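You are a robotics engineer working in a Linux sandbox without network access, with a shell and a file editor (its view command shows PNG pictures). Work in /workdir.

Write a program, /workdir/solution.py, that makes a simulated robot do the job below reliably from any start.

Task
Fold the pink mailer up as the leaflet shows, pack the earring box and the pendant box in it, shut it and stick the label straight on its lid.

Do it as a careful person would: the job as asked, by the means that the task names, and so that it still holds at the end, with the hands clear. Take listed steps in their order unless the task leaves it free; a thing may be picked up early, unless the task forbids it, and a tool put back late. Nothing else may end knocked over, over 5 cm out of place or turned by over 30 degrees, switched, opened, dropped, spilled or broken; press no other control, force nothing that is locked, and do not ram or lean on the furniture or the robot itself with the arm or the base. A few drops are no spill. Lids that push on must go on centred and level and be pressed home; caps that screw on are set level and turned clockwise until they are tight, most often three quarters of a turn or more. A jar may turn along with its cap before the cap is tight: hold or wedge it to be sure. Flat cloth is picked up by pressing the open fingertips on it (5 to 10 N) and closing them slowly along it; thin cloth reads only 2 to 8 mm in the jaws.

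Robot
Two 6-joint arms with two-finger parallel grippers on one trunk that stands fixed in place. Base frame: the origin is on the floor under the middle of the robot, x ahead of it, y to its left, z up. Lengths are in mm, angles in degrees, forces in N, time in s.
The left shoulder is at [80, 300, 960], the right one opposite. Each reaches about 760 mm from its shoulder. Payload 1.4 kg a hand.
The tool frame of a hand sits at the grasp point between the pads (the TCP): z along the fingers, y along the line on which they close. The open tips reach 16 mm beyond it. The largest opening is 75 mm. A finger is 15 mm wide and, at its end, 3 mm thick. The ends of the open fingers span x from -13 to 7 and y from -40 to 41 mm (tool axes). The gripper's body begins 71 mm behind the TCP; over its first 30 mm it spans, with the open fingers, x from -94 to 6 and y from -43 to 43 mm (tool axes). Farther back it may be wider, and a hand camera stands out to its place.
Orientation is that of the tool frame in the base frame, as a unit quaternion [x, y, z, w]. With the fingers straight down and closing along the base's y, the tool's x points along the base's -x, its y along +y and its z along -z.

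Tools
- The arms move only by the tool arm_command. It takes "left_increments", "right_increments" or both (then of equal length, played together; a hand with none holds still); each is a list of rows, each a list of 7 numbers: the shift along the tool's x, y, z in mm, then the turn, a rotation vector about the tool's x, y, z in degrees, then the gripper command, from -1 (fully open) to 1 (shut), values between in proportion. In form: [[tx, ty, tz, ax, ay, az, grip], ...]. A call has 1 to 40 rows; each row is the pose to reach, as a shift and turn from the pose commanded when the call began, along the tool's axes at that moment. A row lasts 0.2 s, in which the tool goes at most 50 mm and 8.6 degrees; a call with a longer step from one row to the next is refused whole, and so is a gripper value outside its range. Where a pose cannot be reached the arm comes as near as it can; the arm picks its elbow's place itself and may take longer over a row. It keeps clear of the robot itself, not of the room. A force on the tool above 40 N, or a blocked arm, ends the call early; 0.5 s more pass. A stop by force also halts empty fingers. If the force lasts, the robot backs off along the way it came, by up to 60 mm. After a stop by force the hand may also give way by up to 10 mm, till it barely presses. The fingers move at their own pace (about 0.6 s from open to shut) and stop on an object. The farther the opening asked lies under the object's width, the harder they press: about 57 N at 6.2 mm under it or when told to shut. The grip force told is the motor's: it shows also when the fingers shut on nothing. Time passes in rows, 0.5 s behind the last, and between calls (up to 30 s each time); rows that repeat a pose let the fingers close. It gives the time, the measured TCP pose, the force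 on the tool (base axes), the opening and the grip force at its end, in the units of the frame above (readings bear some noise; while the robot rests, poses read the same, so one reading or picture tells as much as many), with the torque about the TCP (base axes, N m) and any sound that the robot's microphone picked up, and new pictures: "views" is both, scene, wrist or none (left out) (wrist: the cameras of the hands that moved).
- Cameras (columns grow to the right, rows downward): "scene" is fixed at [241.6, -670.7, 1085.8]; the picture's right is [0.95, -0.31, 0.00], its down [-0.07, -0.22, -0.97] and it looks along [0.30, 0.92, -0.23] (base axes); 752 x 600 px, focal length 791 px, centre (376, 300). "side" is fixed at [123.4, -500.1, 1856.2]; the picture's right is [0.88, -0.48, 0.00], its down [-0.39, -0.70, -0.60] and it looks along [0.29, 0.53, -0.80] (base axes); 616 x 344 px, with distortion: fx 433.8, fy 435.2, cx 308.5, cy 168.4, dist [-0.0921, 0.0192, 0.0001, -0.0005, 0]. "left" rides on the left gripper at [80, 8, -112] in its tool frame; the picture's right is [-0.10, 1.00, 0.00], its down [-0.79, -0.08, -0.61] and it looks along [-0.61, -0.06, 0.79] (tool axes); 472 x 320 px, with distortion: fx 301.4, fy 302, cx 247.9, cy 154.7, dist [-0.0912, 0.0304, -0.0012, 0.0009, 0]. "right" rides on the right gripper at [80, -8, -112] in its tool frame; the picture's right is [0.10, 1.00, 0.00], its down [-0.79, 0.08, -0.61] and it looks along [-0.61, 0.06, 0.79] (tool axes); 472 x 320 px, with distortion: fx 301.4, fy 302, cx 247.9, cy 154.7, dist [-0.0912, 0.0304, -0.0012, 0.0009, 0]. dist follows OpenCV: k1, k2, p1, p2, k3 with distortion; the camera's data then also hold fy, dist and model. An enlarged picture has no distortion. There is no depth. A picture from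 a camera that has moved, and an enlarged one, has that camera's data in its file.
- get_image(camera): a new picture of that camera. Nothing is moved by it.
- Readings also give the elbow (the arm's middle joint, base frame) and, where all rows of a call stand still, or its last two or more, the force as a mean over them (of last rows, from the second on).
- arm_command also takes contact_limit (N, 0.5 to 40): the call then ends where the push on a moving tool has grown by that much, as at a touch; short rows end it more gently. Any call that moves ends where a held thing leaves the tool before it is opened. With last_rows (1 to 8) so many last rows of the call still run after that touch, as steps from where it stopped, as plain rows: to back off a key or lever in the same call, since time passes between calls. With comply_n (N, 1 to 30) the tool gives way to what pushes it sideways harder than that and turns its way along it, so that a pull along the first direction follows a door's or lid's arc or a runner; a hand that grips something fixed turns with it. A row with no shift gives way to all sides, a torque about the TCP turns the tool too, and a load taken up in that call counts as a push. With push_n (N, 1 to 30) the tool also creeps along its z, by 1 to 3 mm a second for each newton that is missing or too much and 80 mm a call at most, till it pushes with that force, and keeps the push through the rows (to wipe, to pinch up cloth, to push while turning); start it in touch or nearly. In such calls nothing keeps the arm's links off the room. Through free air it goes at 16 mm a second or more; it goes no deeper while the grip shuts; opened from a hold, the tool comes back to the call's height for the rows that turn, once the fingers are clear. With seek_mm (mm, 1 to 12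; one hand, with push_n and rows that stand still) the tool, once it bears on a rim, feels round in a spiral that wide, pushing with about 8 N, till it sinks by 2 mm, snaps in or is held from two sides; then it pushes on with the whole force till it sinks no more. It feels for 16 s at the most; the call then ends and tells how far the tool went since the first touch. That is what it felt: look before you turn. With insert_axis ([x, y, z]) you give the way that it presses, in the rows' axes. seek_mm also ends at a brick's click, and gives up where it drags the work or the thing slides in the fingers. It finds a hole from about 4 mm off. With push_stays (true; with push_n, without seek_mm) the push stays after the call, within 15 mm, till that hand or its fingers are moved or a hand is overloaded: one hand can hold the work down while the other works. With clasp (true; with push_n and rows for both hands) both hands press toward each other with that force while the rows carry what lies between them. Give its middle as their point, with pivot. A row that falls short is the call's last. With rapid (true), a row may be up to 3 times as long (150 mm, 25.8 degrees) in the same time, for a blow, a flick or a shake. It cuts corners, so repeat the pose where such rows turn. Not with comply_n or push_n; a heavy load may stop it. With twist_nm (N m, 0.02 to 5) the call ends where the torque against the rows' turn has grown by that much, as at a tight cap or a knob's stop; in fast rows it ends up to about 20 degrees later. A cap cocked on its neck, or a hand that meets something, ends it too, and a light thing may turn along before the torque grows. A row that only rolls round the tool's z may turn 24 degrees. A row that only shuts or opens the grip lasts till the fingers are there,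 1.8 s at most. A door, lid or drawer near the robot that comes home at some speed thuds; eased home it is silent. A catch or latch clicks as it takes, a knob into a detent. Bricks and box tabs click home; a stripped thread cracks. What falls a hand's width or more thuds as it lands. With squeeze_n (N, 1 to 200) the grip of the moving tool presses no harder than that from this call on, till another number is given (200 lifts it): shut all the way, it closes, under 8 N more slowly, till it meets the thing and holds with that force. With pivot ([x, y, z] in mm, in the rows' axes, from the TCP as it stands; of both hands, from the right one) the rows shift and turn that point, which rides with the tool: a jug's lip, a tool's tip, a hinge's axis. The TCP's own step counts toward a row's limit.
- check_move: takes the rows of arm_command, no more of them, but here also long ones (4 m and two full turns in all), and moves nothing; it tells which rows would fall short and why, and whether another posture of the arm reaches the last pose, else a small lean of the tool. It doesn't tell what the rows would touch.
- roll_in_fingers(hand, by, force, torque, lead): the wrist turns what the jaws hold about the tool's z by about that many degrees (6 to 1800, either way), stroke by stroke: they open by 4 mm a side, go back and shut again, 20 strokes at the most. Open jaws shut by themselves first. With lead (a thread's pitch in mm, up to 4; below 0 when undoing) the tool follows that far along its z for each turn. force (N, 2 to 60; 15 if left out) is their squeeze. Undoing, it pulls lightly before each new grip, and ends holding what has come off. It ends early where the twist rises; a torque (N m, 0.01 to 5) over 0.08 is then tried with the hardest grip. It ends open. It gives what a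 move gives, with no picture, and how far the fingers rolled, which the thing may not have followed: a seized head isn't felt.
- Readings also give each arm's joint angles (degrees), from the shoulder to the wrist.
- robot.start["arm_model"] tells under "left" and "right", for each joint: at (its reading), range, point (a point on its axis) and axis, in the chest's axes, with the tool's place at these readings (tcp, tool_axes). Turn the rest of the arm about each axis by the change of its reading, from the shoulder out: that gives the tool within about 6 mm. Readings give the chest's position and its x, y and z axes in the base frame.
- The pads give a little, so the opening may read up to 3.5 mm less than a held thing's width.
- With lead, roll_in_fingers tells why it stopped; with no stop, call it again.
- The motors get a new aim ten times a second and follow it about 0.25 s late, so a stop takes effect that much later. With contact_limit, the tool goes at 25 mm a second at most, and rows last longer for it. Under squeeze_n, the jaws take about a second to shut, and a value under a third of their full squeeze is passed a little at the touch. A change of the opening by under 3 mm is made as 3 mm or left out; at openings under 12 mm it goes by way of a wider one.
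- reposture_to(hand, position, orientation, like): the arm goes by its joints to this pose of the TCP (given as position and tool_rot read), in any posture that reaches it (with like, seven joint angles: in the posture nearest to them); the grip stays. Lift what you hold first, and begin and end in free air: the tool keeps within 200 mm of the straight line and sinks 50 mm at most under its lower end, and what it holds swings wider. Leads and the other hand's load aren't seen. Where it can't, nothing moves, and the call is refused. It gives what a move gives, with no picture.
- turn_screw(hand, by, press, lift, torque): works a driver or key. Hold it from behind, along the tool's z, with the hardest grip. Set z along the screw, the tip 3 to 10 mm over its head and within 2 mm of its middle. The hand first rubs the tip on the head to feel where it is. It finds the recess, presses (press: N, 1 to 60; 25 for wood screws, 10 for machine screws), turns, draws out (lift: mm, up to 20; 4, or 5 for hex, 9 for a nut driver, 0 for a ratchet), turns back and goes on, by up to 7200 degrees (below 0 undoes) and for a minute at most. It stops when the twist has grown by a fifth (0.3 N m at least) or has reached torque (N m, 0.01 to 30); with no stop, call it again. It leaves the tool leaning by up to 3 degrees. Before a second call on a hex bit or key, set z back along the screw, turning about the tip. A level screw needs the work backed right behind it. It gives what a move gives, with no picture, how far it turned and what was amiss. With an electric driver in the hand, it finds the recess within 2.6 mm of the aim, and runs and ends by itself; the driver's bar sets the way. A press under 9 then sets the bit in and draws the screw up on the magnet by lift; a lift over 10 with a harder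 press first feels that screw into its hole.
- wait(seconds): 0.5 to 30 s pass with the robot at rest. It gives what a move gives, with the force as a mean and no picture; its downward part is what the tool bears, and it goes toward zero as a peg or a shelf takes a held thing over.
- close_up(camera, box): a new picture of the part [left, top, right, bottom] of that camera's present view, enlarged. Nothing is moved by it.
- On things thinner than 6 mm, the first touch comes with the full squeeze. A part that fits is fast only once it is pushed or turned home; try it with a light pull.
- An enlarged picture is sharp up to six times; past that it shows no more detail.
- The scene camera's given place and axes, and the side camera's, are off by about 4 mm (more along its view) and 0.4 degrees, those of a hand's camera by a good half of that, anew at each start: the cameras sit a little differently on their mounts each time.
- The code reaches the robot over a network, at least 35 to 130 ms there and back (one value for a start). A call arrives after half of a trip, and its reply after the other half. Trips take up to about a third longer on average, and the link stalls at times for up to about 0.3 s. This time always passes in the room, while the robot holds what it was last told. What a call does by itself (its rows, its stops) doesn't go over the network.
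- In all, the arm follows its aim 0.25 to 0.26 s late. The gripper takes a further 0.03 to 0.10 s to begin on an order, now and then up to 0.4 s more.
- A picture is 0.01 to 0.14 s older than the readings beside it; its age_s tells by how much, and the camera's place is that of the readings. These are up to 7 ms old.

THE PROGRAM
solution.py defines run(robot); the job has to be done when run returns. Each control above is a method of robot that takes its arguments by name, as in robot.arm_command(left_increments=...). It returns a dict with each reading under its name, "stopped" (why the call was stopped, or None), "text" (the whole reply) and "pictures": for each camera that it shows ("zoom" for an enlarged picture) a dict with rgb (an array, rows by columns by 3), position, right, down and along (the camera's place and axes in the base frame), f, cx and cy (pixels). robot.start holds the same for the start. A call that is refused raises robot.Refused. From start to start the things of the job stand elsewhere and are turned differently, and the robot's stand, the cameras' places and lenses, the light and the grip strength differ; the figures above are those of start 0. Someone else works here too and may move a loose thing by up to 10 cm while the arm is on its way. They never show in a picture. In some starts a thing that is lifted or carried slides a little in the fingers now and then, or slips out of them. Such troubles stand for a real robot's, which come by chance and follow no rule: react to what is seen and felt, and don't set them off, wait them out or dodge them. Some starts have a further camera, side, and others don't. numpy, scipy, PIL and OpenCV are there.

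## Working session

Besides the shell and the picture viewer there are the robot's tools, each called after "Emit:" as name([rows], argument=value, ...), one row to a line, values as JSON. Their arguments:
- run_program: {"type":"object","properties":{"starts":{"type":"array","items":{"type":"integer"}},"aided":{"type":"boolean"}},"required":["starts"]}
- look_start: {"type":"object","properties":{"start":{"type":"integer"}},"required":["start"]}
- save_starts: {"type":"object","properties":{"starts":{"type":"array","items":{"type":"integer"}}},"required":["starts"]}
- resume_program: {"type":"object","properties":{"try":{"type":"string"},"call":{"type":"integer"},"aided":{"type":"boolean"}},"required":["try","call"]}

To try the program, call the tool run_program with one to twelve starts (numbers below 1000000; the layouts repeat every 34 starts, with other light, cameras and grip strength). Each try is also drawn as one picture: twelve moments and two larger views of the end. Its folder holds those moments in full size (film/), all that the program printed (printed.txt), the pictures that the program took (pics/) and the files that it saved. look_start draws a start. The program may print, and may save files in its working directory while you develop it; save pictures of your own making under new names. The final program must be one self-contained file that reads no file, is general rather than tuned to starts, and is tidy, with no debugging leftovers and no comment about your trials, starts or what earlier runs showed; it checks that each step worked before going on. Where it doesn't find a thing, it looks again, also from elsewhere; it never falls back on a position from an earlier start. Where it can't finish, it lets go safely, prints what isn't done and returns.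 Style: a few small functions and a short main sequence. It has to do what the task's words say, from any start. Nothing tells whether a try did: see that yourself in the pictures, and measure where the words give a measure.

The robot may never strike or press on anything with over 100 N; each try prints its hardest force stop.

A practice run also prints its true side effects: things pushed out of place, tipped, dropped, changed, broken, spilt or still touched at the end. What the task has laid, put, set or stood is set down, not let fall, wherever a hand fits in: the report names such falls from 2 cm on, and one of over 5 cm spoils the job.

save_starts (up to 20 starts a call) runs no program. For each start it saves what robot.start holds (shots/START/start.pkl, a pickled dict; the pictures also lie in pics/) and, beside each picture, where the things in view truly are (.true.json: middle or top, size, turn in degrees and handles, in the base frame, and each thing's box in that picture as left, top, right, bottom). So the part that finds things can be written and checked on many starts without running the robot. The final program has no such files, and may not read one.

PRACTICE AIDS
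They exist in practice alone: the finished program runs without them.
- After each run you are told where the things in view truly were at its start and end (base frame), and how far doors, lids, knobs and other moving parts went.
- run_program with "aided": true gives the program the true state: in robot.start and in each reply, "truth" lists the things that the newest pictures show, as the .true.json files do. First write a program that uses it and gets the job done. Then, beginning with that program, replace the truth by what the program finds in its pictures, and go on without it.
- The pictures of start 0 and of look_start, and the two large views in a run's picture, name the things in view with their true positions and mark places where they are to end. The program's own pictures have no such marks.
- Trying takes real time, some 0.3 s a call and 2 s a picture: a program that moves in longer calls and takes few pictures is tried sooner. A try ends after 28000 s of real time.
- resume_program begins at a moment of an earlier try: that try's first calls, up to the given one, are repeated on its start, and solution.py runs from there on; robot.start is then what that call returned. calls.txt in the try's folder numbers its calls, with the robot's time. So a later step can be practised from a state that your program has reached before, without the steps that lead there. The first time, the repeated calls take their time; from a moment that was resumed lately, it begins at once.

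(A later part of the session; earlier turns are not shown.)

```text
truly, parts that move: pink mailer right inner wall turns from 90 (shut) to 0 (open) degrees: -0 at the start, -0 to 105.7 on the way, 90.5 at the end; pink mailer right wall top turns from 90 (shut) to 0 (open) degrees: -0 at the start, -0 to 103.1 on the way, 88.8 at the end; pink mailer right outer wall turns from 90 (shut) to 0 (open) degrees: -0 at the start, -1.3 to 90.4 on the way, 89.5 at the end; pink mailer right back ear turns from 90 (shut) to 0 (open) degrees: 0 at the start, -0.7 to 172 on the way, 89.5 at the end; pink mailer right front ear turns from 90 (shut) to 0 (open) degrees: -0 at the start, -77.7 to 172.1 on the way, 89.4 at the end; pink mailer left front ear turns from 90 (shut) to 0 (open) degrees: -0 at the start, -77.7 to 172.1 on the way, 89.4 at the end; pink mailer left outer wall turns from 90 (shut) to 0 (open) degrees: -0 at the start, -0.1 to 90.4 on the way, 89.5 at the end; pink mailer left wall top turns from 90 (shut) to 0 (open) degrees: -0 at the start, -0 to 101.5 on the way, 88.3 at the end
pack the earring box: the left fingers stand 38.6 mm apart
The mailer is folded, packed, shut and labelled.

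start 318: the program ran to its end; ended at 983 s after 371 calls; force stops 0; side effects: none; picture: runs/126_start318/film.png
truly, at the start (base frame, mm): pink mailer middle [510.0, -37.0, 741.0], turned 47.0 degrees; earring box middle [449.0, 307.0, 749.0], turned 57.0 degrees; pink mailer inside top [507.0, -34.0, 742.0], turned 47.0 degrees; pendant box middle [620.0, 282.0, 749.0], turned -176.0 degrees; label middle [596.0, -252.0, 802.0], turned -85.0 degrees; pink mailer left inner wall middle [394.0, -163.0, 741.0], turned to -0.0 degrees (shut 90.0, open 0.0); pink mailer left back ear middle [385.0, -58.0, 741.0], turned to 0.0 degrees (shut 90.0, open 0.0); pink mailer left wall top middle [415.0, -141.0, 741.0], turned to -0.0 degrees (shut 90.0, open 0.0); pen finial middle [425.0, 500.0, 747.0], turned -90.0 degrees; brass spacer bead middle [425.0, 590.0, 744.0], turned -90.0 degrees; pink mailer left outer wall middle [436.0, -118.0, 741.0], turned to -0.0 degrees (shut 90.0, open 0.0); pink mailer left lid wing middle [329.0, 3.0, 741.0], turned to 0.0 degrees (shut 90.0, open 0.0); brass spacer bead middle [435.0, 430.0, 744.0], turned -90.0 degrees; pink mailer left front ear middle [500.0, -164.0, 741.0], turned to -0.0 degrees (shut 90.0, open 0.0); pink mailer back wall middle [452.0, 18.0, 741.0], turned to -0.0 degrees (shut 90.0, open 0.0); daisy clay bead middle [435.0, 370.0, 748.0], turned -90.0 degrees
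truly, at the end (base frame, mm): pink mailer middle [426.0, 5.0, 741.0], turned -105.0 degrees; earring box middle [438.0, 41.0, 751.0], turned 76.0 degrees; pink mailer inside top [430.0, 4.0, 742.0], turned -105.0 degrees; pendant box middle [417.0, -24.0, 751.0], turned -109.0 degrees; label middle [425.0, -20.0, 798.0], turned -105.0 degrees; pink mailer right wall top middle [406.0, -71.0, 799.0], turned to 88.3 degrees (shut 90.0, open 0.0); daisy clay bead middle [435.0, 370.0, 748.0], turned -90.0 degrees; pink mailer right outer wall middle [406.0, -73.0, 770.0], turned to 89.5 degrees (shut 90.0, open 0.0); pink mailer right front ear middle [378.0, -64.0, 769.0], turned to 89.4 degrees (shut 90.0, open 0.0); pink mailer left front ear middle [419.0, 88.0, 769.0], turned to 89.4 degrees (shut 90.0, open 0.0); pink mailer left wall top middle [447.0, 81.0, 799.0], turned to 90.2 degrees (shut 90.0, open 0.0); pink mailer right inner wall middle [407.0, -68.0, 771.0], turned to 91.0 degrees (shut 90.0, open 0.0); pink mailer right lid wing middle [408.0, -65.0, 775.0], turned to 91.2 degrees (shut 90.0, open 0.0); pink mailer right back ear middle [434.0, -78.0, 768.0], turned to 89.5 degrees (shut 90.0, open 0.0); pink mailer left outer wall middle [447.0, 83.0, 770.0], turned to 89.5 degrees (shut 90.0, open 0.0); pink mailer left lid wing middle [445.0, 75.0, 775.0], turned to 89.0 degrees (shut 90.0, open 0.0)
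truly, parts that move: pink mailer left inner wall turns from 90 (shut) to 0 (open) degrees: -0 at the start, -0 to 104.4 on the way, 89.1 at the end; pink mailer left back ear turns from 90 (shut) to 0 (open) degrees: 0 at the start, 0 to 172 on the way, 89.5 at the end; pink mailer left wall top turns from 90 (shut) to 0 (open) degrees: -0 at the start, -0 to 103.2 on the way, 90.2 at the end; pink mailer left outer wall turns from 90 (shut) to 0 (open) degrees: -0 at the start, -0.4 to 90.4 on the way, 89.5 at the end; pink mailer left lid wing turns from 90 (shut) to 0 (open) degrees: 0 at the start, 0 to 172.1 on the way, 89 at the end; pink mailer left front ear turns from 90 (shut) to 0 (open) degrees: -0 at the start, -75.7 to 172.1 on the way, 89.4 at the end; pink mailer back wall turns from 90 (shut) to 0 (open) degrees: -0 at the start, -1.1 to 91.3 on the way, 90.9 at the end; pink mailer right lid wing turns from 90 (shut) to 0 (open) degrees: 0 at the start, 0 to 172.1 on the way, 91.2 at the end
The mailer is folded, packed, shut and labelled.

start 319: the program ran to its end; ended at 1171 s after 444 calls; force stops 0; side effects: none; picture: runs/126_start319/film.png
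truly, at the start (base frame, mm): pink mailer middle [394.0, -25.0, 741.0], turned -111.0 degrees; earring box middle [460.0, 312.0, 749.0], turned 126.0 degrees; pink mailer inside top [397.0, -27.0, 742.0], turned -111.0 degrees; pendant box middle [605.0, 249.0, 749.0], turned -171.0 degrees; label middle [367.0, -281.0, 802.0], turned -91.0 degrees; pink mailer right front ear middle [284.0, -91.0, 741.0], turned to -0.0 degrees (shut 90.0, open 0.0); pink mailer right outer wall middle [354.0, -128.0, 741.0], turned to -0.0 degrees (shut 90.0, open 0.0); pink mailer right wall top middle [343.0, -157.0, 741.0], turned to -0.0 degrees (shut 90.0, open 0.0); pink mailer right inner wall middle [332.0, -186.0, 741.0], turned to -0.0 degrees (shut 90.0, open 0.0); pink mailer right back ear middle [431.0, -147.0, 741.0], turned to 0.0 degrees (shut 90.0, open 0.0); pink mailer front wall middle [319.0, 3.0, 741.0], turned to 0.0 degrees (shut 90.0, open 0.0); label stand middle [369.0, -281.0, 771.0], turned -91.0 degrees; pen finial middle [375.0, 500.0, 747.0], turned -90.0 degrees; pink mailer back wall middle [468.0, -54.0, 741.0], turned to -0.0 degrees (shut 90.0, open 0.0); brass spacer bead middle [385.0, 430.0, 744.0], turned -90.0 degrees; daisy clay bead middle [385.0, 370.0, 748.0], turned -90.0 degrees
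truly, at the end (base frame, mm): pink mailer middle [400.0, 73.0, 741.0], turned -104.0 degrees; pink mailer inside top [404.0, 72.0, 742.0], turned -104.0 degrees; pendant box middle [387.0, 45.0, 751.0], turned -105.0 degrees; label middle [398.0, 50.0, 798.0], turned -103.0 degrees; daisy clay bead middle [385.0, 370.0, 748.0], turned -90.0 degrees; label stand middle [369.0, -281.0, 771.0], turned -91.0 degrees; pink mailer right wall top middle [382.0, -3.0, 799.0], turned to 89.0 degrees (shut 90.0, open 0.0); brass spacer bead middle [385.0, 430.0, 744.0], turned -90.0 degrees; pink mailer right outer wall middle [381.0, -5.0, 770.0], turned to 89.5 degrees (shut 90.0, open 0.0); white clay bead middle [455.0, 370.0, 745.0], turned -90.0 degrees; pink mailer right front ear middle [353.0, 4.0, 769.0], turned to 89.4 degrees (shut 90.0, open 0.0); pink mailer left wall top middle [419.0, 150.0, 799.0], turned to 88.3 degrees (shut 90.0, open 0.0); pink mailer left front ear middle [391.0, 157.0, 769.0], turned to 89.4 degrees (shut 90.0, open 0.0); pink mailer right inner wall middle [382.0, 0.0, 771.0], turned to 90.3 degrees (shut 90.0, open 0.0); pink mailer right lid wing middle [383.0, 3.0, 775.0], turned to 90.5 degrees (shut 90.0, open 0.0); pink mailer right back ear middle [409.0, -10.0, 768.0], turned to 89.5 degrees (shut 90.0, open 0.0)
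truly, parts that move: pink mailer right front ear turns from 90 (shut) to 0 (open) degrees: -0 at the start, -76.2 to 172.1 on the way, 89.4 at the end; pink mailer right outer wall turns from 90 (shut) to 0 (open) degrees: -0 at the start, -0.6 to 90.4 on the way, 89.5 at the end; pink mailer right wall top turns from 90 (shut) to 0 (open) degrees: -0 at the start, -0 to 102.9 on the way, 89 at the end; pink mailer right inner wall turns from 90 (shut) to 0 (open) degrees: -0 at the start, -0 to 102.8 on the way, 90.3 at the end; pink mailer right back ear turns from 90 (shut) to 0 (open) degrees: 0 at the start, 0 to 172 on the way, 89.5 at the end; pink mailer front wall turns from 90 (shut) to 0 (open) degrees: 0 at the start, 0 to 163 on the way, 89.4 at the end; pink mailer back wall turns from 90 (shut) to 0 (open) degrees: -0 at the start, -1 to 91.3 on the way, 91 at the end; pink mailer left wall top turns from 90 (shut) to 0 (open) degrees: -0 at the start, -0 to 101.6 on the way, 88.3 at the end
stick the label on: the pictures do not show it done
stick the label on: the pictures do not show it done
The mailer is folded, packed, shut and labelled.

start 320: the program ran to its end; ended at 1013 s after 387 calls; force stops 0; side effects: none; picture: runs/126_start320/film.png
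truly, at the start (base frame, mm): pink mailer middle [488.0, -34.0, 741.0], turned -51.0 degrees; earring box middle [376.0, 245.0, 749.0], turned 154.0 degrees; pink mailer inside top [491.0, -32.0, 742.0], turned -51.0 degrees; pendant box middle [479.0, 231.0, 749.0], turned 94.0 degrees; label middle [584.0, -318.0, 802.0], turned -128.0 degrees; pink mailer left inner wall middle [379.0, 99.0, 741.0], turned to -0.0 degrees (shut 90.0, open 0.0); pink mailer left front ear middle [364.0, -6.0, 741.0], turned to -0.0 degrees (shut 90.0, open 0.0); pink mailer front wall middle [427.0, -85.0, 741.0], turned to 0.0 degrees (shut 90.0, open 0.0); pink mailer left wall top middle [398.0, 75.0, 741.0], turned to -0.0 degrees (shut 90.0, open 0.0); daisy clay bead middle [435.0, 320.0, 748.0], turned -90.0 degrees; pink mailer left outer wall middle [418.0, 51.0, 741.0], turned to -0.0 degrees (shut 90.0, open 0.0); pink mailer left back ear middle [485.0, 93.0, 741.0], turned to 0.0 degrees (shut 90.0, open 0.0); pink mailer right front ear middle [492.0, -162.0, 741.0], turned to -0.0 degrees (shut 90.0, open 0.0); white clay bead middle [505.0, 320.0, 745.0], turned -90.0 degrees; brass spacer bead middle [435.0, 380.0, 744.0], turned -90.0 degrees; pink mailer left lid wing middle [552.0, 140.0, 741.0], turned to 0.0 degrees (shut 90.0, open 0.0)
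truly, at the end (base frame, mm): pink mailer middle [392.0, 18.0, 741.0], turned -96.0 degrees; earring box middle [395.0, 54.0, 751.0], turned -96.0 degrees; pink mailer inside top [396.0, 17.0, 742.0], turned -96.0 degrees; pendant box middle [389.0, -12.0, 751.0], turned 82.0 degrees; label middle [390.0, -6.0, 798.0], turned -95.0 degrees; pink mailer right wall top middle [385.0, -60.0, 799.0], turned to 90.2 degrees (shut 90.0, open 0.0); daisy clay bead middle [435.0, 320.0, 748.0], turned -90.0 degrees; pink mailer left wall top middle [400.0, 96.0, 799.0], turned to 88.3 degrees (shut 90.0, open 0.0); pink mailer left front ear middle [371.0, 99.0, 769.0], turned to 89.4 degrees (shut 90.0, open 0.0); pink mailer right front ear middle [356.0, -57.0, 769.0], turned to 89.4 degrees (shut 90.0, open 0.0); pink mailer right outer wall middle [384.0, -63.0, 770.0], turned to 89.5 degrees (shut 90.0, open 0.0); pink mailer right inner wall middle [385.0, -58.0, 771.0], turned to 89.1 degrees (shut 90.0, open 0.0); pink mailer right lid wing middle [385.0, -54.0, 775.0], turned to 90.8 degrees (shut 90.0, open 0.0); pink mailer left outer wall middle [401.0, 99.0, 770.0], turned to 89.5 degrees (shut 90.0, open 0.0); pink mailer left lid wing middle [400.0, 90.0, 775.0], turned to 89.0 degrees (shut 90.0, open 0.0); pink mailer left inner wall middle [400.0, 93.0, 771.0], turned to 90.9 degrees (shut 90.0, open 0.0)
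truly, parts that move: pink mailer left inner wall turns from 90 (shut) to 0 (open) degrees: -0 at the start, -0 to 104.7 on the way, 90.9 at the end; pink mailer left front ear turns from 90 (shut) to 0 (open) degrees: -0 at the start, -77.4 to 172.1 on the way, 89.4 at the end; pink mailer front wall turns from 90 (shut) to 0 (open) degrees: 0 at the start, 0 to 163.5 on the way, 89.2 at the end; pink mailer left wall top turns from 90 (shut) to 0 (open) degrees: -0 at the start, -0 to 100.5 on the way, 88.3 at the end; pink mailer left outer wall turns from 90 (shut) to 0 (open) degrees: -0 at the start, -0.1 to 90.4 on the way, 89.5 at the end; pink mailer left back ear turns from 90 (shut) to 0 (open) degrees: 0 at the start, -1.8 to 172 on the way, 89.5 at the end; pink mailer right front ear turns from 90 (shut) to 0 (open) degrees: -0 at the start, -77.4 to 172.1 on the way, 89.4 at the end; pink mailer left lid wing turns from 90 (shut) to 0 (open) degrees: 0 at the start, -0.1 to 172 on the way, 89 at the end
The mailer is folded, packed, shut and labelled.

start 321: the program ran to its end; ended at 940 s after 367 calls; force stops 0; side effects: none; picture: runs/126_start321/film.png
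truly, at the start (base frame, mm): pink mailer middle [452.0, 169.0, 741.0], turned -106.0 degrees; earring box middle [316.0, 375.0, 749.0], turned 5.0 degrees; pink mailer inside top [456.0, 168.0, 742.0], turned -106.0 degrees; pendant box middle [411.0, 347.0, 750.0], turned 61.0 degrees; label middle [505.0, -232.0, 802.0], turned -98.0 degrees; pink mailer left front ear middle [404.0, 286.0, 741.0], turned to -0.0 degrees (shut 90.0, open 0.0); pink mailer right front ear middle [350.0, 93.0, 741.0], turned to 0.0 degrees (shut 90.0, open 0.0); pink mailer front wall middle [376.0, 190.0, 741.0], turned to 0.0 degrees (shut 90.0, open 0.0); daisy clay bead middle [385.0, 420.0, 748.0], turned -90.0 degrees; pink mailer right inner wall middle [406.0, 3.0, 741.0], turned to 0.0 degrees (shut 90.0, open 0.0); pink mailer right wall top middle [415.0, 32.0, 741.0], turned to 0.0 degrees (shut 90.0, open 0.0); pink mailer right outer wall middle [423.0, 63.0, 741.0], turned to -0.0 degrees (shut 90.0, open 0.0); pink mailer left outer wall middle [482.0, 275.0, 741.0], turned to -0.0 degrees (shut 90.0, open 0.0); pink mailer left wall top middle [490.0, 305.0, 741.0], turned to 0.0 degrees (shut 90.0, open 0.0); white clay bead middle [455.0, 420.0, 745.0], turned -90.0 degrees; pink mailer left inner wall middle [498.0, 334.0, 741.0], turned to 0.0 degrees (shut 90.0, open 0.0)
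truly, at the end (base frame, mm): pink mailer middle [398.0, 41.0, 741.0], turned -95.0 degrees; earring box middle [393.0, 80.0, 751.0], turned -94.0 degrees; pendant box middle [394.0, 15.0, 751.0], turned 84.0 degrees; label middle [400.0, 16.0, 798.0], turned -95.0 degrees; pink mailer right wall top middle [392.0, -38.0, 799.0], turned to 87.8 degrees (shut 90.0, open 0.0); pink mailer left wall top middle [405.0, 119.0, 799.0], turned to 88.4 degrees (shut 90.0, open 0.0); daisy clay bead middle [385.0, 420.0, 748.0], turned -90.0 degrees; pink mailer right front ear middle [363.0, -35.0, 769.0], turned to 89.4 degrees (shut 90.0, open 0.0); pink mailer left front ear middle [376.0, 121.0, 769.0], turned to 89.4 degrees (shut 90.0, open 0.0); pink mailer right outer wall middle [392.0, -40.0, 770.0], turned to 89.5 degrees (shut 90.0, open 0.0); pink mailer right inner wall middle [392.0, -35.0, 771.0], turned to 91.5 degrees (shut 90.0, open 0.0); pink mailer right lid wing middle [393.0, -31.0, 775.0], turned to 90.8 degrees (shut 90.0, open 0.0); pink mailer left outer wall middle [405.0, 121.0, 770.0], turned to 89.5 degrees (shut 90.0, open 0.0); pink mailer left lid wing middle [404.0, 113.0, 775.0], turned to 89.0 degrees (shut 90.0, open 0.0); pink mailer left inner wall middle [404.0, 116.0, 771.0], turned to 90.8 degrees (shut 90.0, open 0.0); black clay slug middle [385.0, -370.0, 747.0], turned -90.0 degrees
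truly, parts that move: pink mailer left front ear turns from 90 (shut) to 0 (open) degrees: -0 at the start, -75.4 to 172.1 on the way, 89.4 at the end; pink mailer right front ear turns from 90 (shut) to 0 (open) degrees: 0 at the start, -75.4 to 172.1 on the way, 89.4 at the end; pink mailer front wall turns from 90 (shut) to 0 (open) degrees: 0 at the start, 0 to 164.7 on the way, 89.3 at the end; pink mailer right inner wall turns from 90 (shut) to 0 (open) degrees: 0 at the start, 0 to 105.4 on the way, 91.5 at the end; pink mailer right wall top turns from 90 (shut) to 0 (open) degrees: 0 at the start, 0 to 100.6 on the way, 87.8 at the end; pink mailer right outer wall turns from 90 (shut) to 0 (open) degrees: -0 at the start, -0.2 to 90.4 on the way, 89.5 at the end; pink mailer left outer wall turns from 90 (shut) to 0 (open) degrees: -0 at the start, -0.2 to 90.4 on the way, 89.5 at the end; pink mailer left wall top turns from 90 (shut) to 0 (open) degrees: 0 at the start, 0 to 100.3 on the way, 88.4 at the end
The mailer is folded, packed, shut and labelled.

start 322: the program ran to its end; ended at 1082 s after 401 calls; force stops 0; side effects: none; picture: runs/126_start322/film.png
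truly, at the start (base frame, mm): pink mailer middle [325.0, -59.0, 741.0], turned -91.0 degrees; earring box middle [264.0, 232.0, 749.0], turned -43.0 degrees; pink mailer inside top [329.0, -59.0, 742.0], turned -91.0 degrees; pendant box middle [484.0, 196.0, 749.0], turned -83.0 degrees; label middle [462.0, -241.0, 802.0], turned -122.0 degrees; pink mailer right outer wall middle [324.0, -169.0, 741.0], turned to -0.0 degrees (shut 90.0, open 0.0); pink mailer right wall top middle [323.0, -200.0, 741.0], turned to -0.0 degrees (shut 90.0, open 0.0); pink mailer right front ear middle [246.0, -158.0, 741.0], turned to -0.0 degrees (shut 90.0, open 0.0); pink mailer right inner wall middle [323.0, -231.0, 741.0], turned to -0.0 degrees (shut 90.0, open 0.0); pink mailer right back ear middle [402.0, -161.0, 741.0], turned to 0.0 degrees (shut 90.0, open 0.0); pink mailer left inner wall middle [328.0, 113.0, 741.0], turned to -0.0 degrees (shut 90.0, open 0.0); pink mailer front wall middle [246.0, -58.0, 741.0], turned to 0.0 degrees (shut 90.0, open 0.0); pink mailer left wall top middle [327.0, 82.0, 741.0], turned to -0.0 degrees (shut 90.0, open 0.0); pink mailer back wall middle [405.0, -60.0, 741.0], turned to -0.0 degrees (shut 90.0, open 0.0); pink mailer left outer wall middle [327.0, 51.0, 741.0], turned to -0.0 degrees (shut 90.0, open 0.0); label stand middle [463.0, -242.0, 771.0], turned -122.0 degrees
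truly, at the end (base frame, mm): pink mailer middle [388.0, 39.0, 741.0], turned -97.0 degrees; earring box middle [391.0, 75.0, 751.0], turned 83.0 degrees; pink mailer inside top [392.0, 39.0, 742.0], turned -97.0 degrees; pendant box middle [387.0, 7.0, 751.0], turned -101.0 degrees; label middle [384.0, 13.0, 798.0], turned -97.0 degrees; daisy clay bead middle [335.0, 370.0, 748.0], turned -90.0 degrees; white clay bead middle [405.0, 370.0, 745.0], turned -90.0 degrees; pink mailer right wall top middle [379.0, -39.0, 799.0], turned to 89.6 degrees (shut 90.0, open 0.0); pink mailer left wall top middle [397.0, 118.0, 799.0], turned to 88.4 degrees (shut 90.0, open 0.0); pink mailer left front ear middle [368.0, 121.0, 769.0], turned to 89.4 degrees (shut 90.0, open 0.0); label stand middle [463.0, -242.0, 771.0], turned -123.0 degrees; brass spacer bead middle [335.0, 430.0, 744.0], turned -90.0 degrees; pink mailer right front ear middle [350.0, -35.0, 769.0], turned to 89.4 degrees (shut 90.0, open 0.0); pink mailer right outer wall middle [378.0, -41.0, 770.0], turned to 89.5 degrees (shut 90.0, open 0.0); pink mailer right inner wall middle [379.0, -36.0, 771.0], turned to 89.7 degrees (shut 90.0, open 0.0); pink mailer right lid wing middle [379.0, -32.0, 775.0], turned to 91.2 degrees (shut 90.0, open 0.0)
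truly, parts that move: pink mailer right outer wall turns from 90 (shut) to 0 (open) degrees: -0 at the start, -0 to 90.4 on the way, 89.5 at the end; pink mailer right wall top turns from 90 (shut) to 0 (open) degrees: -0 at the start, -0 to 103.3 on the way, 89.6 at the end; pink mailer right front ear turns from 90 (shut) to 0 (open) degrees: -0 at the start, -79.4 to 172.1 on the way, 89.4 at the end; pink mailer right inner wall turns from 90 (shut) to 0 (open) degrees: -0 at the start, -0 to 105.6 on the way, 89.7 at the end; pink mailer right back ear turns from 90 (shut) to 0 (open) degrees: 0 at the start, 0 to 172 on the way, 89.5 at the end; pink mailer left inner wall turns from 90 (shut) to 0 (open) degrees: -0 at the start, -0.1 to 103.6 on the way, 90.9 at the end; pink mailer front wall turns from 90 (shut) to 0 (open) degrees: 0 at the start, 0 to 164.2 on the way, 89.2 at the end; pink mailer left wall top turns from 90 (shut) to 0 (open) degrees: -0 at the start, -0 to 101.1 on the way, 88.4 at the end
The mailer is folded, packed, shut and labelled.

start 323: the program ran to its end; ended at 209 s after 116 calls; force stops 0; side effects: none; picture: runs/126_start323/film.png
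truly, at the start (base frame, mm): pink mailer middle [463.0, -6.0, 741.0], turned -114.0 degrees; earring box middle [377.0, 197.0, 749.0], turned 133.0 degrees; pink mailer inside top [467.0, -8.0, 742.0], turned -114.0 degrees; pendant box middle [655.0, 124.0, 749.0], turned 138.0 degrees; label middle [551.0, -367.0, 802.0], turned -62.0 degrees; pink mailer right front ear middle [350.0, -66.0, 741.0], turned to -0.0 degrees (shut 90.0, open 0.0); pink mailer right inner wall middle [392.0, -163.0, 741.0], turned to -0.0 degrees (shut 90.0, open 0.0); pink mailer right wall top middle [405.0, -135.0, 741.0], turned to -0.0 degrees (shut 90.0, open 0.0); pink mailer right outer wall middle [418.0, -107.0, 741.0], turned to -0.0 degrees (shut 90.0, open 0.0); pink mailer front wall middle [391.0, 27.0, 741.0], turned to 0.0 degrees (shut 90.0, open 0.0); pink mailer right back ear middle [493.0, -130.0, 741.0], turned to 0.0 degrees (shut 90.0, open 0.0); pink mailer left front ear middle [434.0, 118.0, 741.0], turned to -0.0 degrees (shut 90.0, open 0.0); daisy clay bead middle [435.0, 270.0, 748.0], turned -90.0 degrees; pink mailer back wall middle [536.0, -39.0, 741.0], turned to -0.0 degrees (shut 90.0, open 0.0); pink mailer left outer wall middle [509.0, 94.0, 741.0], turned to -0.0 degrees (shut 90.0, open 0.0); pink mailer left wall top middle [522.0, 122.0, 741.0], turned to -0.0 degrees (shut 90.0, open 0.0)
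truly, at the end (base frame, mm): pink mailer middle [464.0, -9.0, 741.0], turned -113.0 degrees; earring box middle [362.0, 338.0, 749.0], turned 141.0 degrees; pink mailer inside top [468.0, -11.0, 742.0], turned -113.0 degrees; pendant box middle [356.0, 438.0, 749.0], turned 138.0 degrees; label middle [551.0, -367.0, 802.0], turned -62.0 degrees; pink mailer left back ear middle [576.0, 53.0, 741.0], turned to 0.1 degrees (shut 90.0, open 0.0); pink mailer left outer wall middle [507.0, 92.0, 741.0], turned to 0.1 degrees (shut 90.0, open 0.0); pink mailer right back ear middle [498.0, -133.0, 742.0], turned to 1.6 degrees (shut 90.0, open 0.0); pink mailer back wall middle [538.0, -40.0, 741.0], turned to 0.0 degrees (shut 90.0, open 0.0); pink mailer right outer wall middle [422.0, -111.0, 741.0], turned to 0.1 degrees (shut 90.0, open 0.0); pink mailer left wall top middle [519.0, 121.0, 741.0], turned to -0.0 degrees (shut 90.0, open 0.0); pink mailer right wall top middle [410.0, -140.0, 741.0], turned to -0.0 degrees (shut 90.0, open 0.0); pink mailer right inner wall middle [398.0, -168.0, 741.0], turned to -0.0 degrees (shut 90.0, open 0.0); pink mailer left front ear middle [431.0, 114.0, 741.0], turned to 0.0 degrees (shut 90.0, open 0.0); pink mailer left inner wall middle [531.0, 149.0, 741.0], turned to -0.0 degrees (shut 90.0, open 0.0); pink mailer front wall middle [391.0, 21.0, 741.0], turned to 0.0 degrees (shut 90.0, open 0.0)
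truly, parts that move: pink mailer right front ear turns from 90 (shut) to 0 (open) degrees: -0 at the start, -0 to -0 on the way, -0 at the end; pink mailer right inner wall turns from 90 (shut) to 0 (open) degrees: -0 at the start, -0 to -0 on the way, -0 at the end; pink mailer right wall top turns from 90 (shut) to 0 (open) degrees: -0 at the start, -0 to -0 on the way, -0 at the end; pink mailer right outer wall turns from 90 (shut) to 0 (open) degrees: -0 at the start, -0 to 0.1 on the way, 0.1 at the end; pink mailer front wall turns from 90 (shut) to 0 (open) degrees: 0 at the start, 0 to 0 on the way, 0 at the end; pink mailer right back ear turns from 90 (shut) to 0 (open) degrees: 0 at the start, 0 to 1.6 on the way, 1.6 at the end; pink mailer left front ear turns from 90 (shut) to 0 (open) degrees: -0 at the start, -0 to -0 on the way, 0 at the end; pink mailer back wall turns from 90 (shut) to 0 (open) degrees: -0 at the start, -0 to -0 on the way, 0 at the end
crease a back ear: the ear slipped off the fingertip
crease a back ear: the arm cannot get there
crease a back ear: the arm cannot get there
crease a back ear: the arm cannot get there
crease a back ear: the arm cannot get there
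crease a back ear: the arm cannot get there
crease a back ear: the arm cannot get there
crease a back ear: the arm cannot get there
Not done: crease a back ear, nor the steps after that.
```

```bash
cd /workdir && for d in runs/126*; do echo "${d#runs/}: $(cat $d/printed.txt | tr '\n' '|' | cut -c1-400)"; done
```

```text
126_start312: The mailer is folded, packed, shut and labelled.|
126_start313: The mailer is folded, packed, shut and labelled.|
126_start314: The mailer is folded, packed, shut and labelled.|
126_start315: The mailer is folded, packed, shut and labelled.|
126_start316: The mailer is folded, packed, shut and labelled.|
126_start317: pack the earring box: the left fingers stand 38.6 mm apart|The mailer is folded, packed, shut and labelled.|
126_start318: The mailer is folded, packed, shut and labelled.|
126_start319: stick the label on: the pictures do not show it done|stick the label on: the pictures do not show it done|The mailer is folded, packed, shut and labelled.|
126_start320: The mailer is folded, packed, shut and labelled.|
126_start321: The mailer is folded, packed, shut and labelled.|
126_start322: The mailer is folded, packed, shut and labelled.|
126_start323: crease a back ear: the ear slipped off the fingertip|crease a back ear: the arm cannot get there|crease a back ear: the arm cannot get there|crease a back ear: the arm cannot get there|crease a back ear: the arm cannot get there|crease a back ear: the arm cannot get there|crease a back ear: the arm cannot get there|crease a back ear: the arm cannot get there|Not done: crease a back ear, nor the st
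```

```bash
cd /workdir && ls; ls runs/126_start323; cat runs/126_start323/printed.txt; cut -c1-200 runs/126_start323/calls.txt | tail -75
```

```text
bs.py
build.py
cal0.py
cal1.py
cal2.py
col.py
d1.txt
d2.txt
dr.sh
dry.py
dry2.py
e10.py
e11.py
e12.py
e13.py
e14.py
e15.py
e16.py
e17.py
e8.py
e9.py
ed.py
en.py
err.py
fault.txt
final.py
final_126.py
fw.py
g1.py
geo.py
geo0.py
gy.py
gy2.py
hand.py
last.sh
lay.py
lb.py
lg.py
lid.py
lk.py
lk_old.txt
mc.py
mem.py
mk.sh
mont.py
mt.py
mv.py
mw.py
ns.py
old
opt1.py
opt2.py
opt3.py
ov.py
pics
pk.py
pl.py
pp.py
pry.py
pv.py
rect.py
roll.py
rooms.py
runs
s1.txt
s2.txt
shape.py
shots
sk.py
sk2.py
sl.py
solution.py
src
src_106
src_111
src_120
src_126
start0
state.py
summ.py
sv.py
t1.py
t2.py
t3.py
t4.py
t5.py
tips.py
tl.py
tr.py
trk.py
tucksim.py
un.py
up.py
up2.py
up3.py
v
w1.py
w2.py
w3.py
w4.py
w5.py
w6.py
w7.py
w8.py
w9.py
x1.py
x2.py
x3.py
x3b.py
x4.py
y1.py
calls.txt
film
film.png
pics
printed.txt
solution.py
crease a back ear: the ear slipped off the fingertip
crease a back ear: the arm cannot get there
crease a back ear: the arm cannot get there
crease a back ear: the arm cannot get there
crease a back ear: the arm cannot get there
crease a back ear: the arm cannot get there
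crease a back ear: the arm cannot get there
crease a back ear: the arm cannot get there
Not done: crease a back ear, nor the steps after that.
42 44.4 s arm_command
43 44.5 s get_image
44 44.5 s get_image
45 50.6 s arm_command
46 50.7 s get_image
47 50.7 s get_image
48 66.5 s arm_command
49 66.6 s get_image
50 71.8 s arm_command
51 75.6 s arm_command
52 77.2 s arm_command
53 81.6 s arm_command
54 86.4 s arm_command
55 88.5 s arm_command
56 94.2 s arm_command
57 94.3 s get_image
58 102.3 s arm_command
59 106.2 s arm_command
60 107.9 s arm_command
61 116.6 s arm_command
62 120.0 s arm_command
63 124.8 s arm_command
64 126.9 s arm_command
65 132.9 s arm_command
66 135.9 s arm_command
67 136.0 s get_image
68 136.1 s get_image
69 136.1 s get_image
70 145.0 s arm_command
71 148.0 s arm_command
72 153.8 s arm_command
73 156.8 s arm_command
74 160.4 s arm_command
75 162.2 s arm_command
76 163.2 s arm_command
77 165.6 s arm_command
78 166.9 s arm_command
79 167.8 s arm_command
80 168.6 s arm_command
81 169.8 s arm_command
82 171.1 s arm_command
83 173.3 s arm_command
84 174.1 s arm_command
85 174.9 s arm_command
86 175.9 s arm_command
87 177.2 s arm_command
88 178.4 s arm_command
89 180.8 s arm_command
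90 181.6 s arm_command
91 182.4 s arm_command
92 183.2 s arm_command
93 184.5 s arm_command
94 185.8 s arm_command
95 187.1 s arm_command
96 188.3 s arm_command
97 189.2 s arm_command
98 190.5 s arm_command
99 191.7 s arm_command
100 192.5 s arm_command
101 193.8 s arm_command
102 194.6 s arm_command
103 195.9 s arm_command
104 197.2 s arm_command
105 197.9 s arm_command
106 198.7 s arm_command
107 199.5 s arm_command
108 200.8 s arm_command
109 202.1 s arm_command
110 202.9 s arm_command
111 203.7 s arm_command
112 204.5 s arm_command
113 205.8 s arm_command
114 207.0 s arm_command
115 207.8 s arm_command
116 208.6 s arm_command
```

```bash
cd /workdir && cat src/a_arm.py
```

```text
import re
from contextlib import suppress
from copy import copy
from dataclasses import dataclass, field, replace
from functools import cached_property, partial
from itertools import product, takewhile

import cv2
import numpy as np
from scipy import ndimage, sparse
from scipy.optimize import least_squares
from scipy.sparse.csgraph import dijkstra
from scipy.spatial import cKDTree
from scipy.spatial.transform import Rotation

HANDS = ('left', 'right')
TABLE, LANE = 740.0, 540.0
X, Y, Z = np.eye(3)
JOINTS = [0, 1, 3, 4, 5, 6]
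STIFFNESS = np.array([80, 80, 80, 10, 10, 10.0])
STRAIGHT_ELBOW = 33
WRIST = np.array([-44.05, 0, -166.3])
SHOULDER, UPPER_ARM, FOREARM, WRIST_LINK, WRIST_MOTOR = 40.9 + 20j, 264, 245 + 60j, 74, 74 - 70j
LAG, LAG_BY_LOAD = np.array([0.35, -0.08, 0.43, 0.6, 0.56, 0.62]), np.array([0, 3.4, 1.45, 3.9, 5.5, 0])
SAG, SAG_BY_LOAD = np.array([0.02, -0.19, 0.09, 0, 0.04, 0.05]), np.array([0, 1, 0.2, 0.6, 3.8, 0])
BACKLASH = np.array([0.19, 0.04, 0.02, 0.1, 0.1, 0.08])
DROOP = np.array([0, 1.2, 1, 4.3, 6, 2])
HAND_MIDDLE = np.array([-30, 0, -90])


class Mishap(Exception):
    """Something did not go as meant."""


def unit(v):
    v = np.asarray(v, float)
    return v / np.linalg.norm(v, axis=-1, keepdims=True)


def turn(axis, degrees):
    return cv2.Rodrigues(np.asarray(axis, float) * np.radians(degrees))[0]


def turn_of(R):
    return Rotation.from_matrix(R[:3, :3]).as_rotvec(degrees=True)


def pose(position=(0, 0, 0), R=np.eye(3)):
    T = np.eye(4)
    T[:3, :3], T[:3, 3] = R, position
    return T


def lying(x, y, yaw, height=0):
    return pose((x, y, TABLE + height), turn(Z, yaw))


def place_of(frame):
    return np.array([*frame[:2, 3], np.degrees(np.arctan2(frame[1, 0], frame[0, 0]))])


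def nudge(change):
    return pose(change[:3], turn(change[3:], 1))


def own(frame, arm):
    """The frame with its first axis toward the arm's own side."""
    return frame @ np.diag([arm.side, 1, 1, 1])


def inverse(T):
    return pose(-T[:3, :3].T @ T[:3, 3], T[:3, :3].T)


def apply(T, points):
    return np.asarray(points, float) @ T[:3, :3].T + T[:3, 3]


def between(A, B, t):
    return pose(A[:3, 3] * (1 - t) + B[:3, 3] * t, A[:3, :3] @ turn(turn_of(inverse(A) @ B), t))


def apart(A, B):
    return np.linalg.norm(A[:3, 3] - B[:3, 3]), np.linalg.norm(turn_of(inverse(A) @ B))


def pointing(heading, pitch, roll=0):
    """Tool axes with the fingers raised by pitch from straight down toward heading."""
    return turn(Z, heading) @ turn(Y, -pitch) @ np.diag([-1.0, 1, -1]) @ turn(Z, roll)


@dataclass
class Way:
    """A waypoint: the point tip of the tool lies at point and pushes with push. speed is in mm a row, None for brisk."""
    point: np.ndarray
    R: np.ndarray
    opening: float
    tip: np.ndarray
    push: np.ndarray = field(default_factory=lambda: np.zeros(3))
    speed: float = None

    @property
    def tool(self):
        return pose(self.point - self.R @ self.tip, self.R)

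    def backed(self, up, back=0):
        """The waypoint so far above this one and back along the fingers, with no push."""
        return replace(self, point=self.point + up * Z - back * self.R[:, 2], push=np.zeros(3), speed=None)

    def above(self, height):
        return self.backed(max(0, TABLE + height - self.point[2]))

    def carried(self, motion, **changes):
        return replace(self, point=apply(motion, self.point), R=motion[:3, :3] @ self.R, **changes)


def way(frame, point, R, opening=0, finger=0, push=(0, 0, 0), speed=None):
    """A waypoint of a fingertip, given in a frame. In a mirrored frame it is the mirror image."""
    flip = np.sign(np.linalg.det(frame))
    return Way(apply(frame, point), frame[:3, :3] @ R @ np.diag([1, flip, 1]), opening,
               np.array([6.5, flip * finger * opening / 2, 16]), frame[:3, :3] @ push, speed)


class Arm:
    """One arm's kinematics, with the errors of its joints' zeros (offsets) and of its mounting (base)."""

    def __init__(self, name, start):
        model, chest = start['arm_model'][name], np.array(start['chest position'])
        self.name = name
        self.side = 1 if name == 'right' else -1
        self.zero = np.array(model['at'])[JOINTS]
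        self.points = np.array(model['point'])[JOINTS] + chest
        self.axes = unit(np.array(model['axis'])[JOINTS])
        self.low, self.high = np.array(model['range'])[JOINTS].T
        self.low[2] = STRAIGHT_ELBOW
        self.tool = pose(np.array(model['tcp']) + chest, Rotation.from_matrix(np.transpose(model['tool_axes'])).as_matrix())
        self.offsets, self.base = np.zeros(6), np.eye(4)
        self.read(start)
        self.aim, self.trend = self.joints, np.zeros(6)
        self.start_afresh(min(75.0, self.width))

    def read(self, reply):
        self.joints = np.array(reply[self.name + '_joint angles'])[JOINTS]
        self.width = reply[self.name + '_width']

    def start_afresh(self, opening):
        self.goal = self.links + self.offsets
        self.at = Way(self.pose[:3, 3], self.pose[:3, :3], opening, np.zeros(3))

    def load(self, joints):
        """The lever of the hand's weight about each joint, in metres."""
        T, points, axes = self.chain(joints)
        return -np.cross(axes, apply(T, HAND_MIDDLE) - points)[:, 2] / 1000

    @property
    def links(self):
        """The joint angles as read, with what the gears give."""
        return self.joints + DROOP * self.load(self.joints) + BACKLASH * np.tanh(5 * (self.joints - self.aim))

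    @property
    def pose(self):
        return self.forward(self.links + self.offsets)

    @property
    def fingertip(self):
        return apply(self.pose, self.at.tip)

    def chain(self, joints):
        R, t, points, axes = self.base[:3, :3], self.base[:3, 3], np.empty((6, 3)), np.empty((6, 3))
        for i, angle in enumerate(joints - self.zero):
            points[i], axes[i] = R @ self.points[i] + t, R @ self.axes[i]
            R = R @ turn(self.axes[i], angle)
            t = points[i] - R @ self.points[i]
        return pose(t, R) @ self.tool, points, axes

    def forward(self, joints):
        return self.chain(joints)[0]

    def solve(self, tools):
        """The true joint angles for tool poses, and how many degrees they keep from their limits."""
        tools = inverse(self.base) @ tools
        x, y, z = np.moveaxis(tools[..., :3, :] @ (*WRIST, 1) - self.points[0], -1, 0)
        heading = np.arctan2(y, x)
        level = np.moveaxis(tools[..., 0, :3] + 1j * tools[..., 1, :3], -1, 0) * np.exp(-1j * heading)
        pitch = np.arctan2(-level[2].real, -tools[..., 2, 2])
        side, roll = -np.arcsin(level[2].imag), np.arctan2(level[0].imag, level[1].imag)
        span = z + 1j * np.hypot(x, y) - SHOULDER + WRIST_LINK * np.exp(1j * pitch)
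        bend = np.arccos(np.clip((abs(span) ** 2 - UPPER_ARM ** 2 - abs(FOREARM) ** 2) / (2 * UPPER_ARM * abs(FOREARM)), -1, 1))
        shoulder = np.angle(span / (UPPER_ARM + abs(FOREARM) * np.exp(1j * bend)))
        elbow = bend + np.angle(FOREARM)
        joints = np.degrees(np.stack([self.side * heading, shoulder, elbow, pitch - shoulder - elbow + np.pi,
                                      self.side * side + np.pi / 2, self.side * roll], -1))
        return joints, np.minimum(joints - self.offsets - self.low, self.high + self.offsets - joints).min(-1)

    def forearm(self, joints):
        """Points from the elbow to the wrist's motor."""
        heading, shoulder, elbow, wrist = np.exp(1j * np.radians(np.moveaxis(joints[..., None, :4] * (self.side, 1, 1, 1), -1, 0)))
        beyond = FOREARM.conjugate() * np.array([0.4, 0.6, 0.8, 1, 1]) + wrist * WRIST_MOTOR * np.array([0, 0, 0, 0, 1])
        span = SHOULDER + shoulder * (UPPER_ARM + elbow * beyond)
        return apply(self.base, self.points[0] + np.stack([span.imag * heading.real, span.imag * heading.imag, span.real], -1))

    def rows(self, start, end):
        """The rows between two waypoints. The tip goes straight and the hand turns as the joints would."""
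        first, last = self.solve(np.array([start.tool, end.tool]))[0]
        size = max(np.linalg.norm(end.point - apply(start.tool, end.tip)), 0.5 * abs(end.opening - start.opening))
        least = max(apart(start.tool, end.tool)[1] / 4.5, abs(last - first).max() / 8, np.linalg.norm(end.push - start.push) / 2.5)
        if end.speed:
            shares = np.linspace(0, 1, int(max(size / end.speed, least)) + 2)
        else:
            shares = 0.5 - 0.5 * np.cos(np.linspace(0, np.pi, int(max(0.9 * np.sqrt(size), size / 23, least)) + 2))
        return [Way(start.point + t * (end.point - start.point), self.forward(first + t * (last - first))[:3, :3],
                    start.opening + t * (end.opening - start.opening), start.tip + t * (end.tip - start.tip),
                    start.push + t * (end.push - start.push)) for t in shares[1:-1]] + [end]

    def aim_for(self, joints, row):
        """The joint command that takes the soft, sticky arm to the true angles joints with the row's push."""
        self.trend = np.clip(self.trend + (joints - self.goal) / 0.1, -1, 1)
        self.goal, self.at = joints, row
        T, points, axes = self.chain(joints)
        give = np.degrees(np.cross(axes, apply(T, row.tip) - points) @ row.push / 1000 / STIFFNESS)
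        give /= max(1, *np.divide(apart(T, self.forward(joints + give)), (70, 13)))
        load = self.load(joints)
        aim = joints - self.offsets - SAG - (DROOP + SAG_BY_LOAD) * load + (BACKLASH + LAG + LAG_BY_LOAD * abs(load)) * self.trend + give
        return np.r_[np.clip(aim, self.low + 0.5, self.high - 0.5), row.opening]

    def follow(self, ways):
        for end in ways:
            for row in self.rows(self.at, end):
                unreachable(self, row, *self.solve(row.tool))
                yield self.aim_for(self.solve(row.tool)[0], row)


class Body:
    def __init__(self, robot):
        self.robot = robot
        self.left, self.right = self.arms = [Arm(hand, robot.start) for hand in HANDS]
        self.clicked = False

    def hear(self, reply):
        for arm in self.arms:
            arm.read(reply)
        self.clicked |= 'click' in reply.get('heard', '')
        return reply

    def send(self, aims, **options):
        """Plays rows of joint commands and openings, by arm."""
        rows = {arm: [np.r_[arm.aim, aims[arm][0][6]]] for arm in aims}
        for k in range(max(map(len, aims.values()))):
            ends = {arm: (rows[arm][-1], aim[min(k, len(aim) - 1)]) for arm, aim in aims.items()}
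            size = max(max(np.divide(apart(arm.forward(a[:6]), arm.forward(b[:6])), (44, 7.6))) for arm, (a, b) in ends.items())
            for arm in aims:
                rows[arm] += list(np.linspace(*ends[arm], int(size) + 2)[1:])
        for first in range(1, max(map(len, rows.values())), 40):
            call = {}
            for arm in aims:
                part, back = rows[arm][first:first + 40], inverse(arm.forward(arm.aim))
                steps = [(back @ arm.forward(row[:6]), np.clip(1 - row[6] / 37.5, -1, 1)) for row in part]
                call[arm.name + '_increments'] = [np.r_[T[:3, 3], turn_of(T), grip].tolist() for T, grip in steps]
                arm.aim = part[-1][:6]
            reply = self.hear(self.robot.arm_command(**call, **options))
            if reply['stopped']:
                return self.after_stop(reply['stopped'], {arm: rows[arm][first:] for arm in aims}, options)
            if barred := re.search(r'row (\d+): the arm would meet', reply['text']):
                return self.after_halt({arm: rows[arm][first + int(barred[1]) - 2:] for arm in aims})

    def after_stop(self, stop, rows, options):
        """Card that flicks off a finger ends a call just as a lost load does. The move goes on; the fingers' width tells which it was."""
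        note(stop)
        rest = {arm: [np.r_[arm.aim, arm.at.opening]] for arm in self.arms}
        for arm in self.arms:
            arm.aim = arm.joints
        if slip := re.search(r'row (\d+).*held thing', stop):
            return self.send({**rest, **{arm: rows[arm][int(slip[1]) - 1:] for arm in rows}}, **options)
        self.break_off(self.arms, stop)

    def after_halt(self, rest):
        """The robot has halted at the first of these rows to keep clear of itself. That will do if little of the way was left."""
        for arm, rows in rest.items():
            arm.aim = rows[0][:6]
        if any(apart(arm.forward(arm.aim), arm.forward(rows[-1][:6]))[0] > 30 + 70 * arm.at.push.any() for arm, rows in rest.items()):
            self.break_off(rest, 'the arm cannot get there')

    def break_off(self, arms, why):
        for arm in arms:
            arm.trend = np.zeros(6)
            arm.start_afresh(arm.at.opening)
        raise Mishap(why)

    def go(self, arm, *ways, **options):
        self.send({arm: list(arm.follow(ways))}, **options)

    def together(self, frame, point, R):
        """Both arms at once, to mirrored waypoints."""
        self.send({arm: list(arm.follow([way(own(frame, arm), point, R)])) for arm in self.arms})

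    def hop(self, arm, end, height=110):
        """To a waypoint, over all that is low and in front of what may stand at the back of the table."""
        up, over = arm.at.above(height), end.above(height)
        lane = [far.carried(pose((LANE - far.point[0]) * X)) for far in (up, over) if far.point[0] > LANE]
        self.go(arm, replace(arm.at, push=np.zeros(3)), up, *lane, over, end)

    def park(self, arm, mailer):
        """To the place beside the mailer from where the hand's camera sees all of it."""
        frame = lying(*np.clip(mailer[:2, 3], (390, -90), (500, 110)), -90)
        self.hop(arm, way(own(frame, arm), (240, -80, 150), pointing(122, 38)))
        if np.linalg.norm(self.lag(arm)) > 8:
            self.restate_aim(arm)

    def restate_aim(self, arm):
        """Rows count from the last command, which is unknown once a row has fallen short."""
        note(f'astray: {self.lag(arm).round(1)}')
        aim = inverse(arm.base) @ arm.forward(arm.aim)
        with suppress(self.robot.Refused):
            self.hear(self.robot.reposture_to(hand=arm.name, position=aim[:3, 3].tolist(), like=np.insert(arm.aim, 2, 0).tolist(),
                                              orientation=Rotation.from_matrix(aim[:3, :3]).as_quat().tolist()))
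        note(f'now {self.lag(arm).round(1)}')

    def wait(self, seconds):
        self.hear(self.robot.wait(seconds=seconds))

    def heard_click(self):
        """Whether a click was heard since this was last asked."""
        clicked, self.clicked = self.clicked, False
        return clicked

    def lag(self, arm):
        return arm.at.point - arm.fingertip

    def feel(self, arm, thinnest, thickest):
        if not thinnest <= arm.width <= thickest:
            raise Mishap(f'the {arm.name} fingers stand {arm.width} mm apart')

    def verify(self, check, otherwise):
        if not check():
            raise Mishap(otherwise)

    def expect(self, arm, tolerance, otherwise):
        if np.linalg.norm(self.lag(arm)) > tolerance:
            raise Mishap(otherwise)

    def pair(self, side):
        """The arm of a side and the other one."""
        return self.arms[::-side]
```

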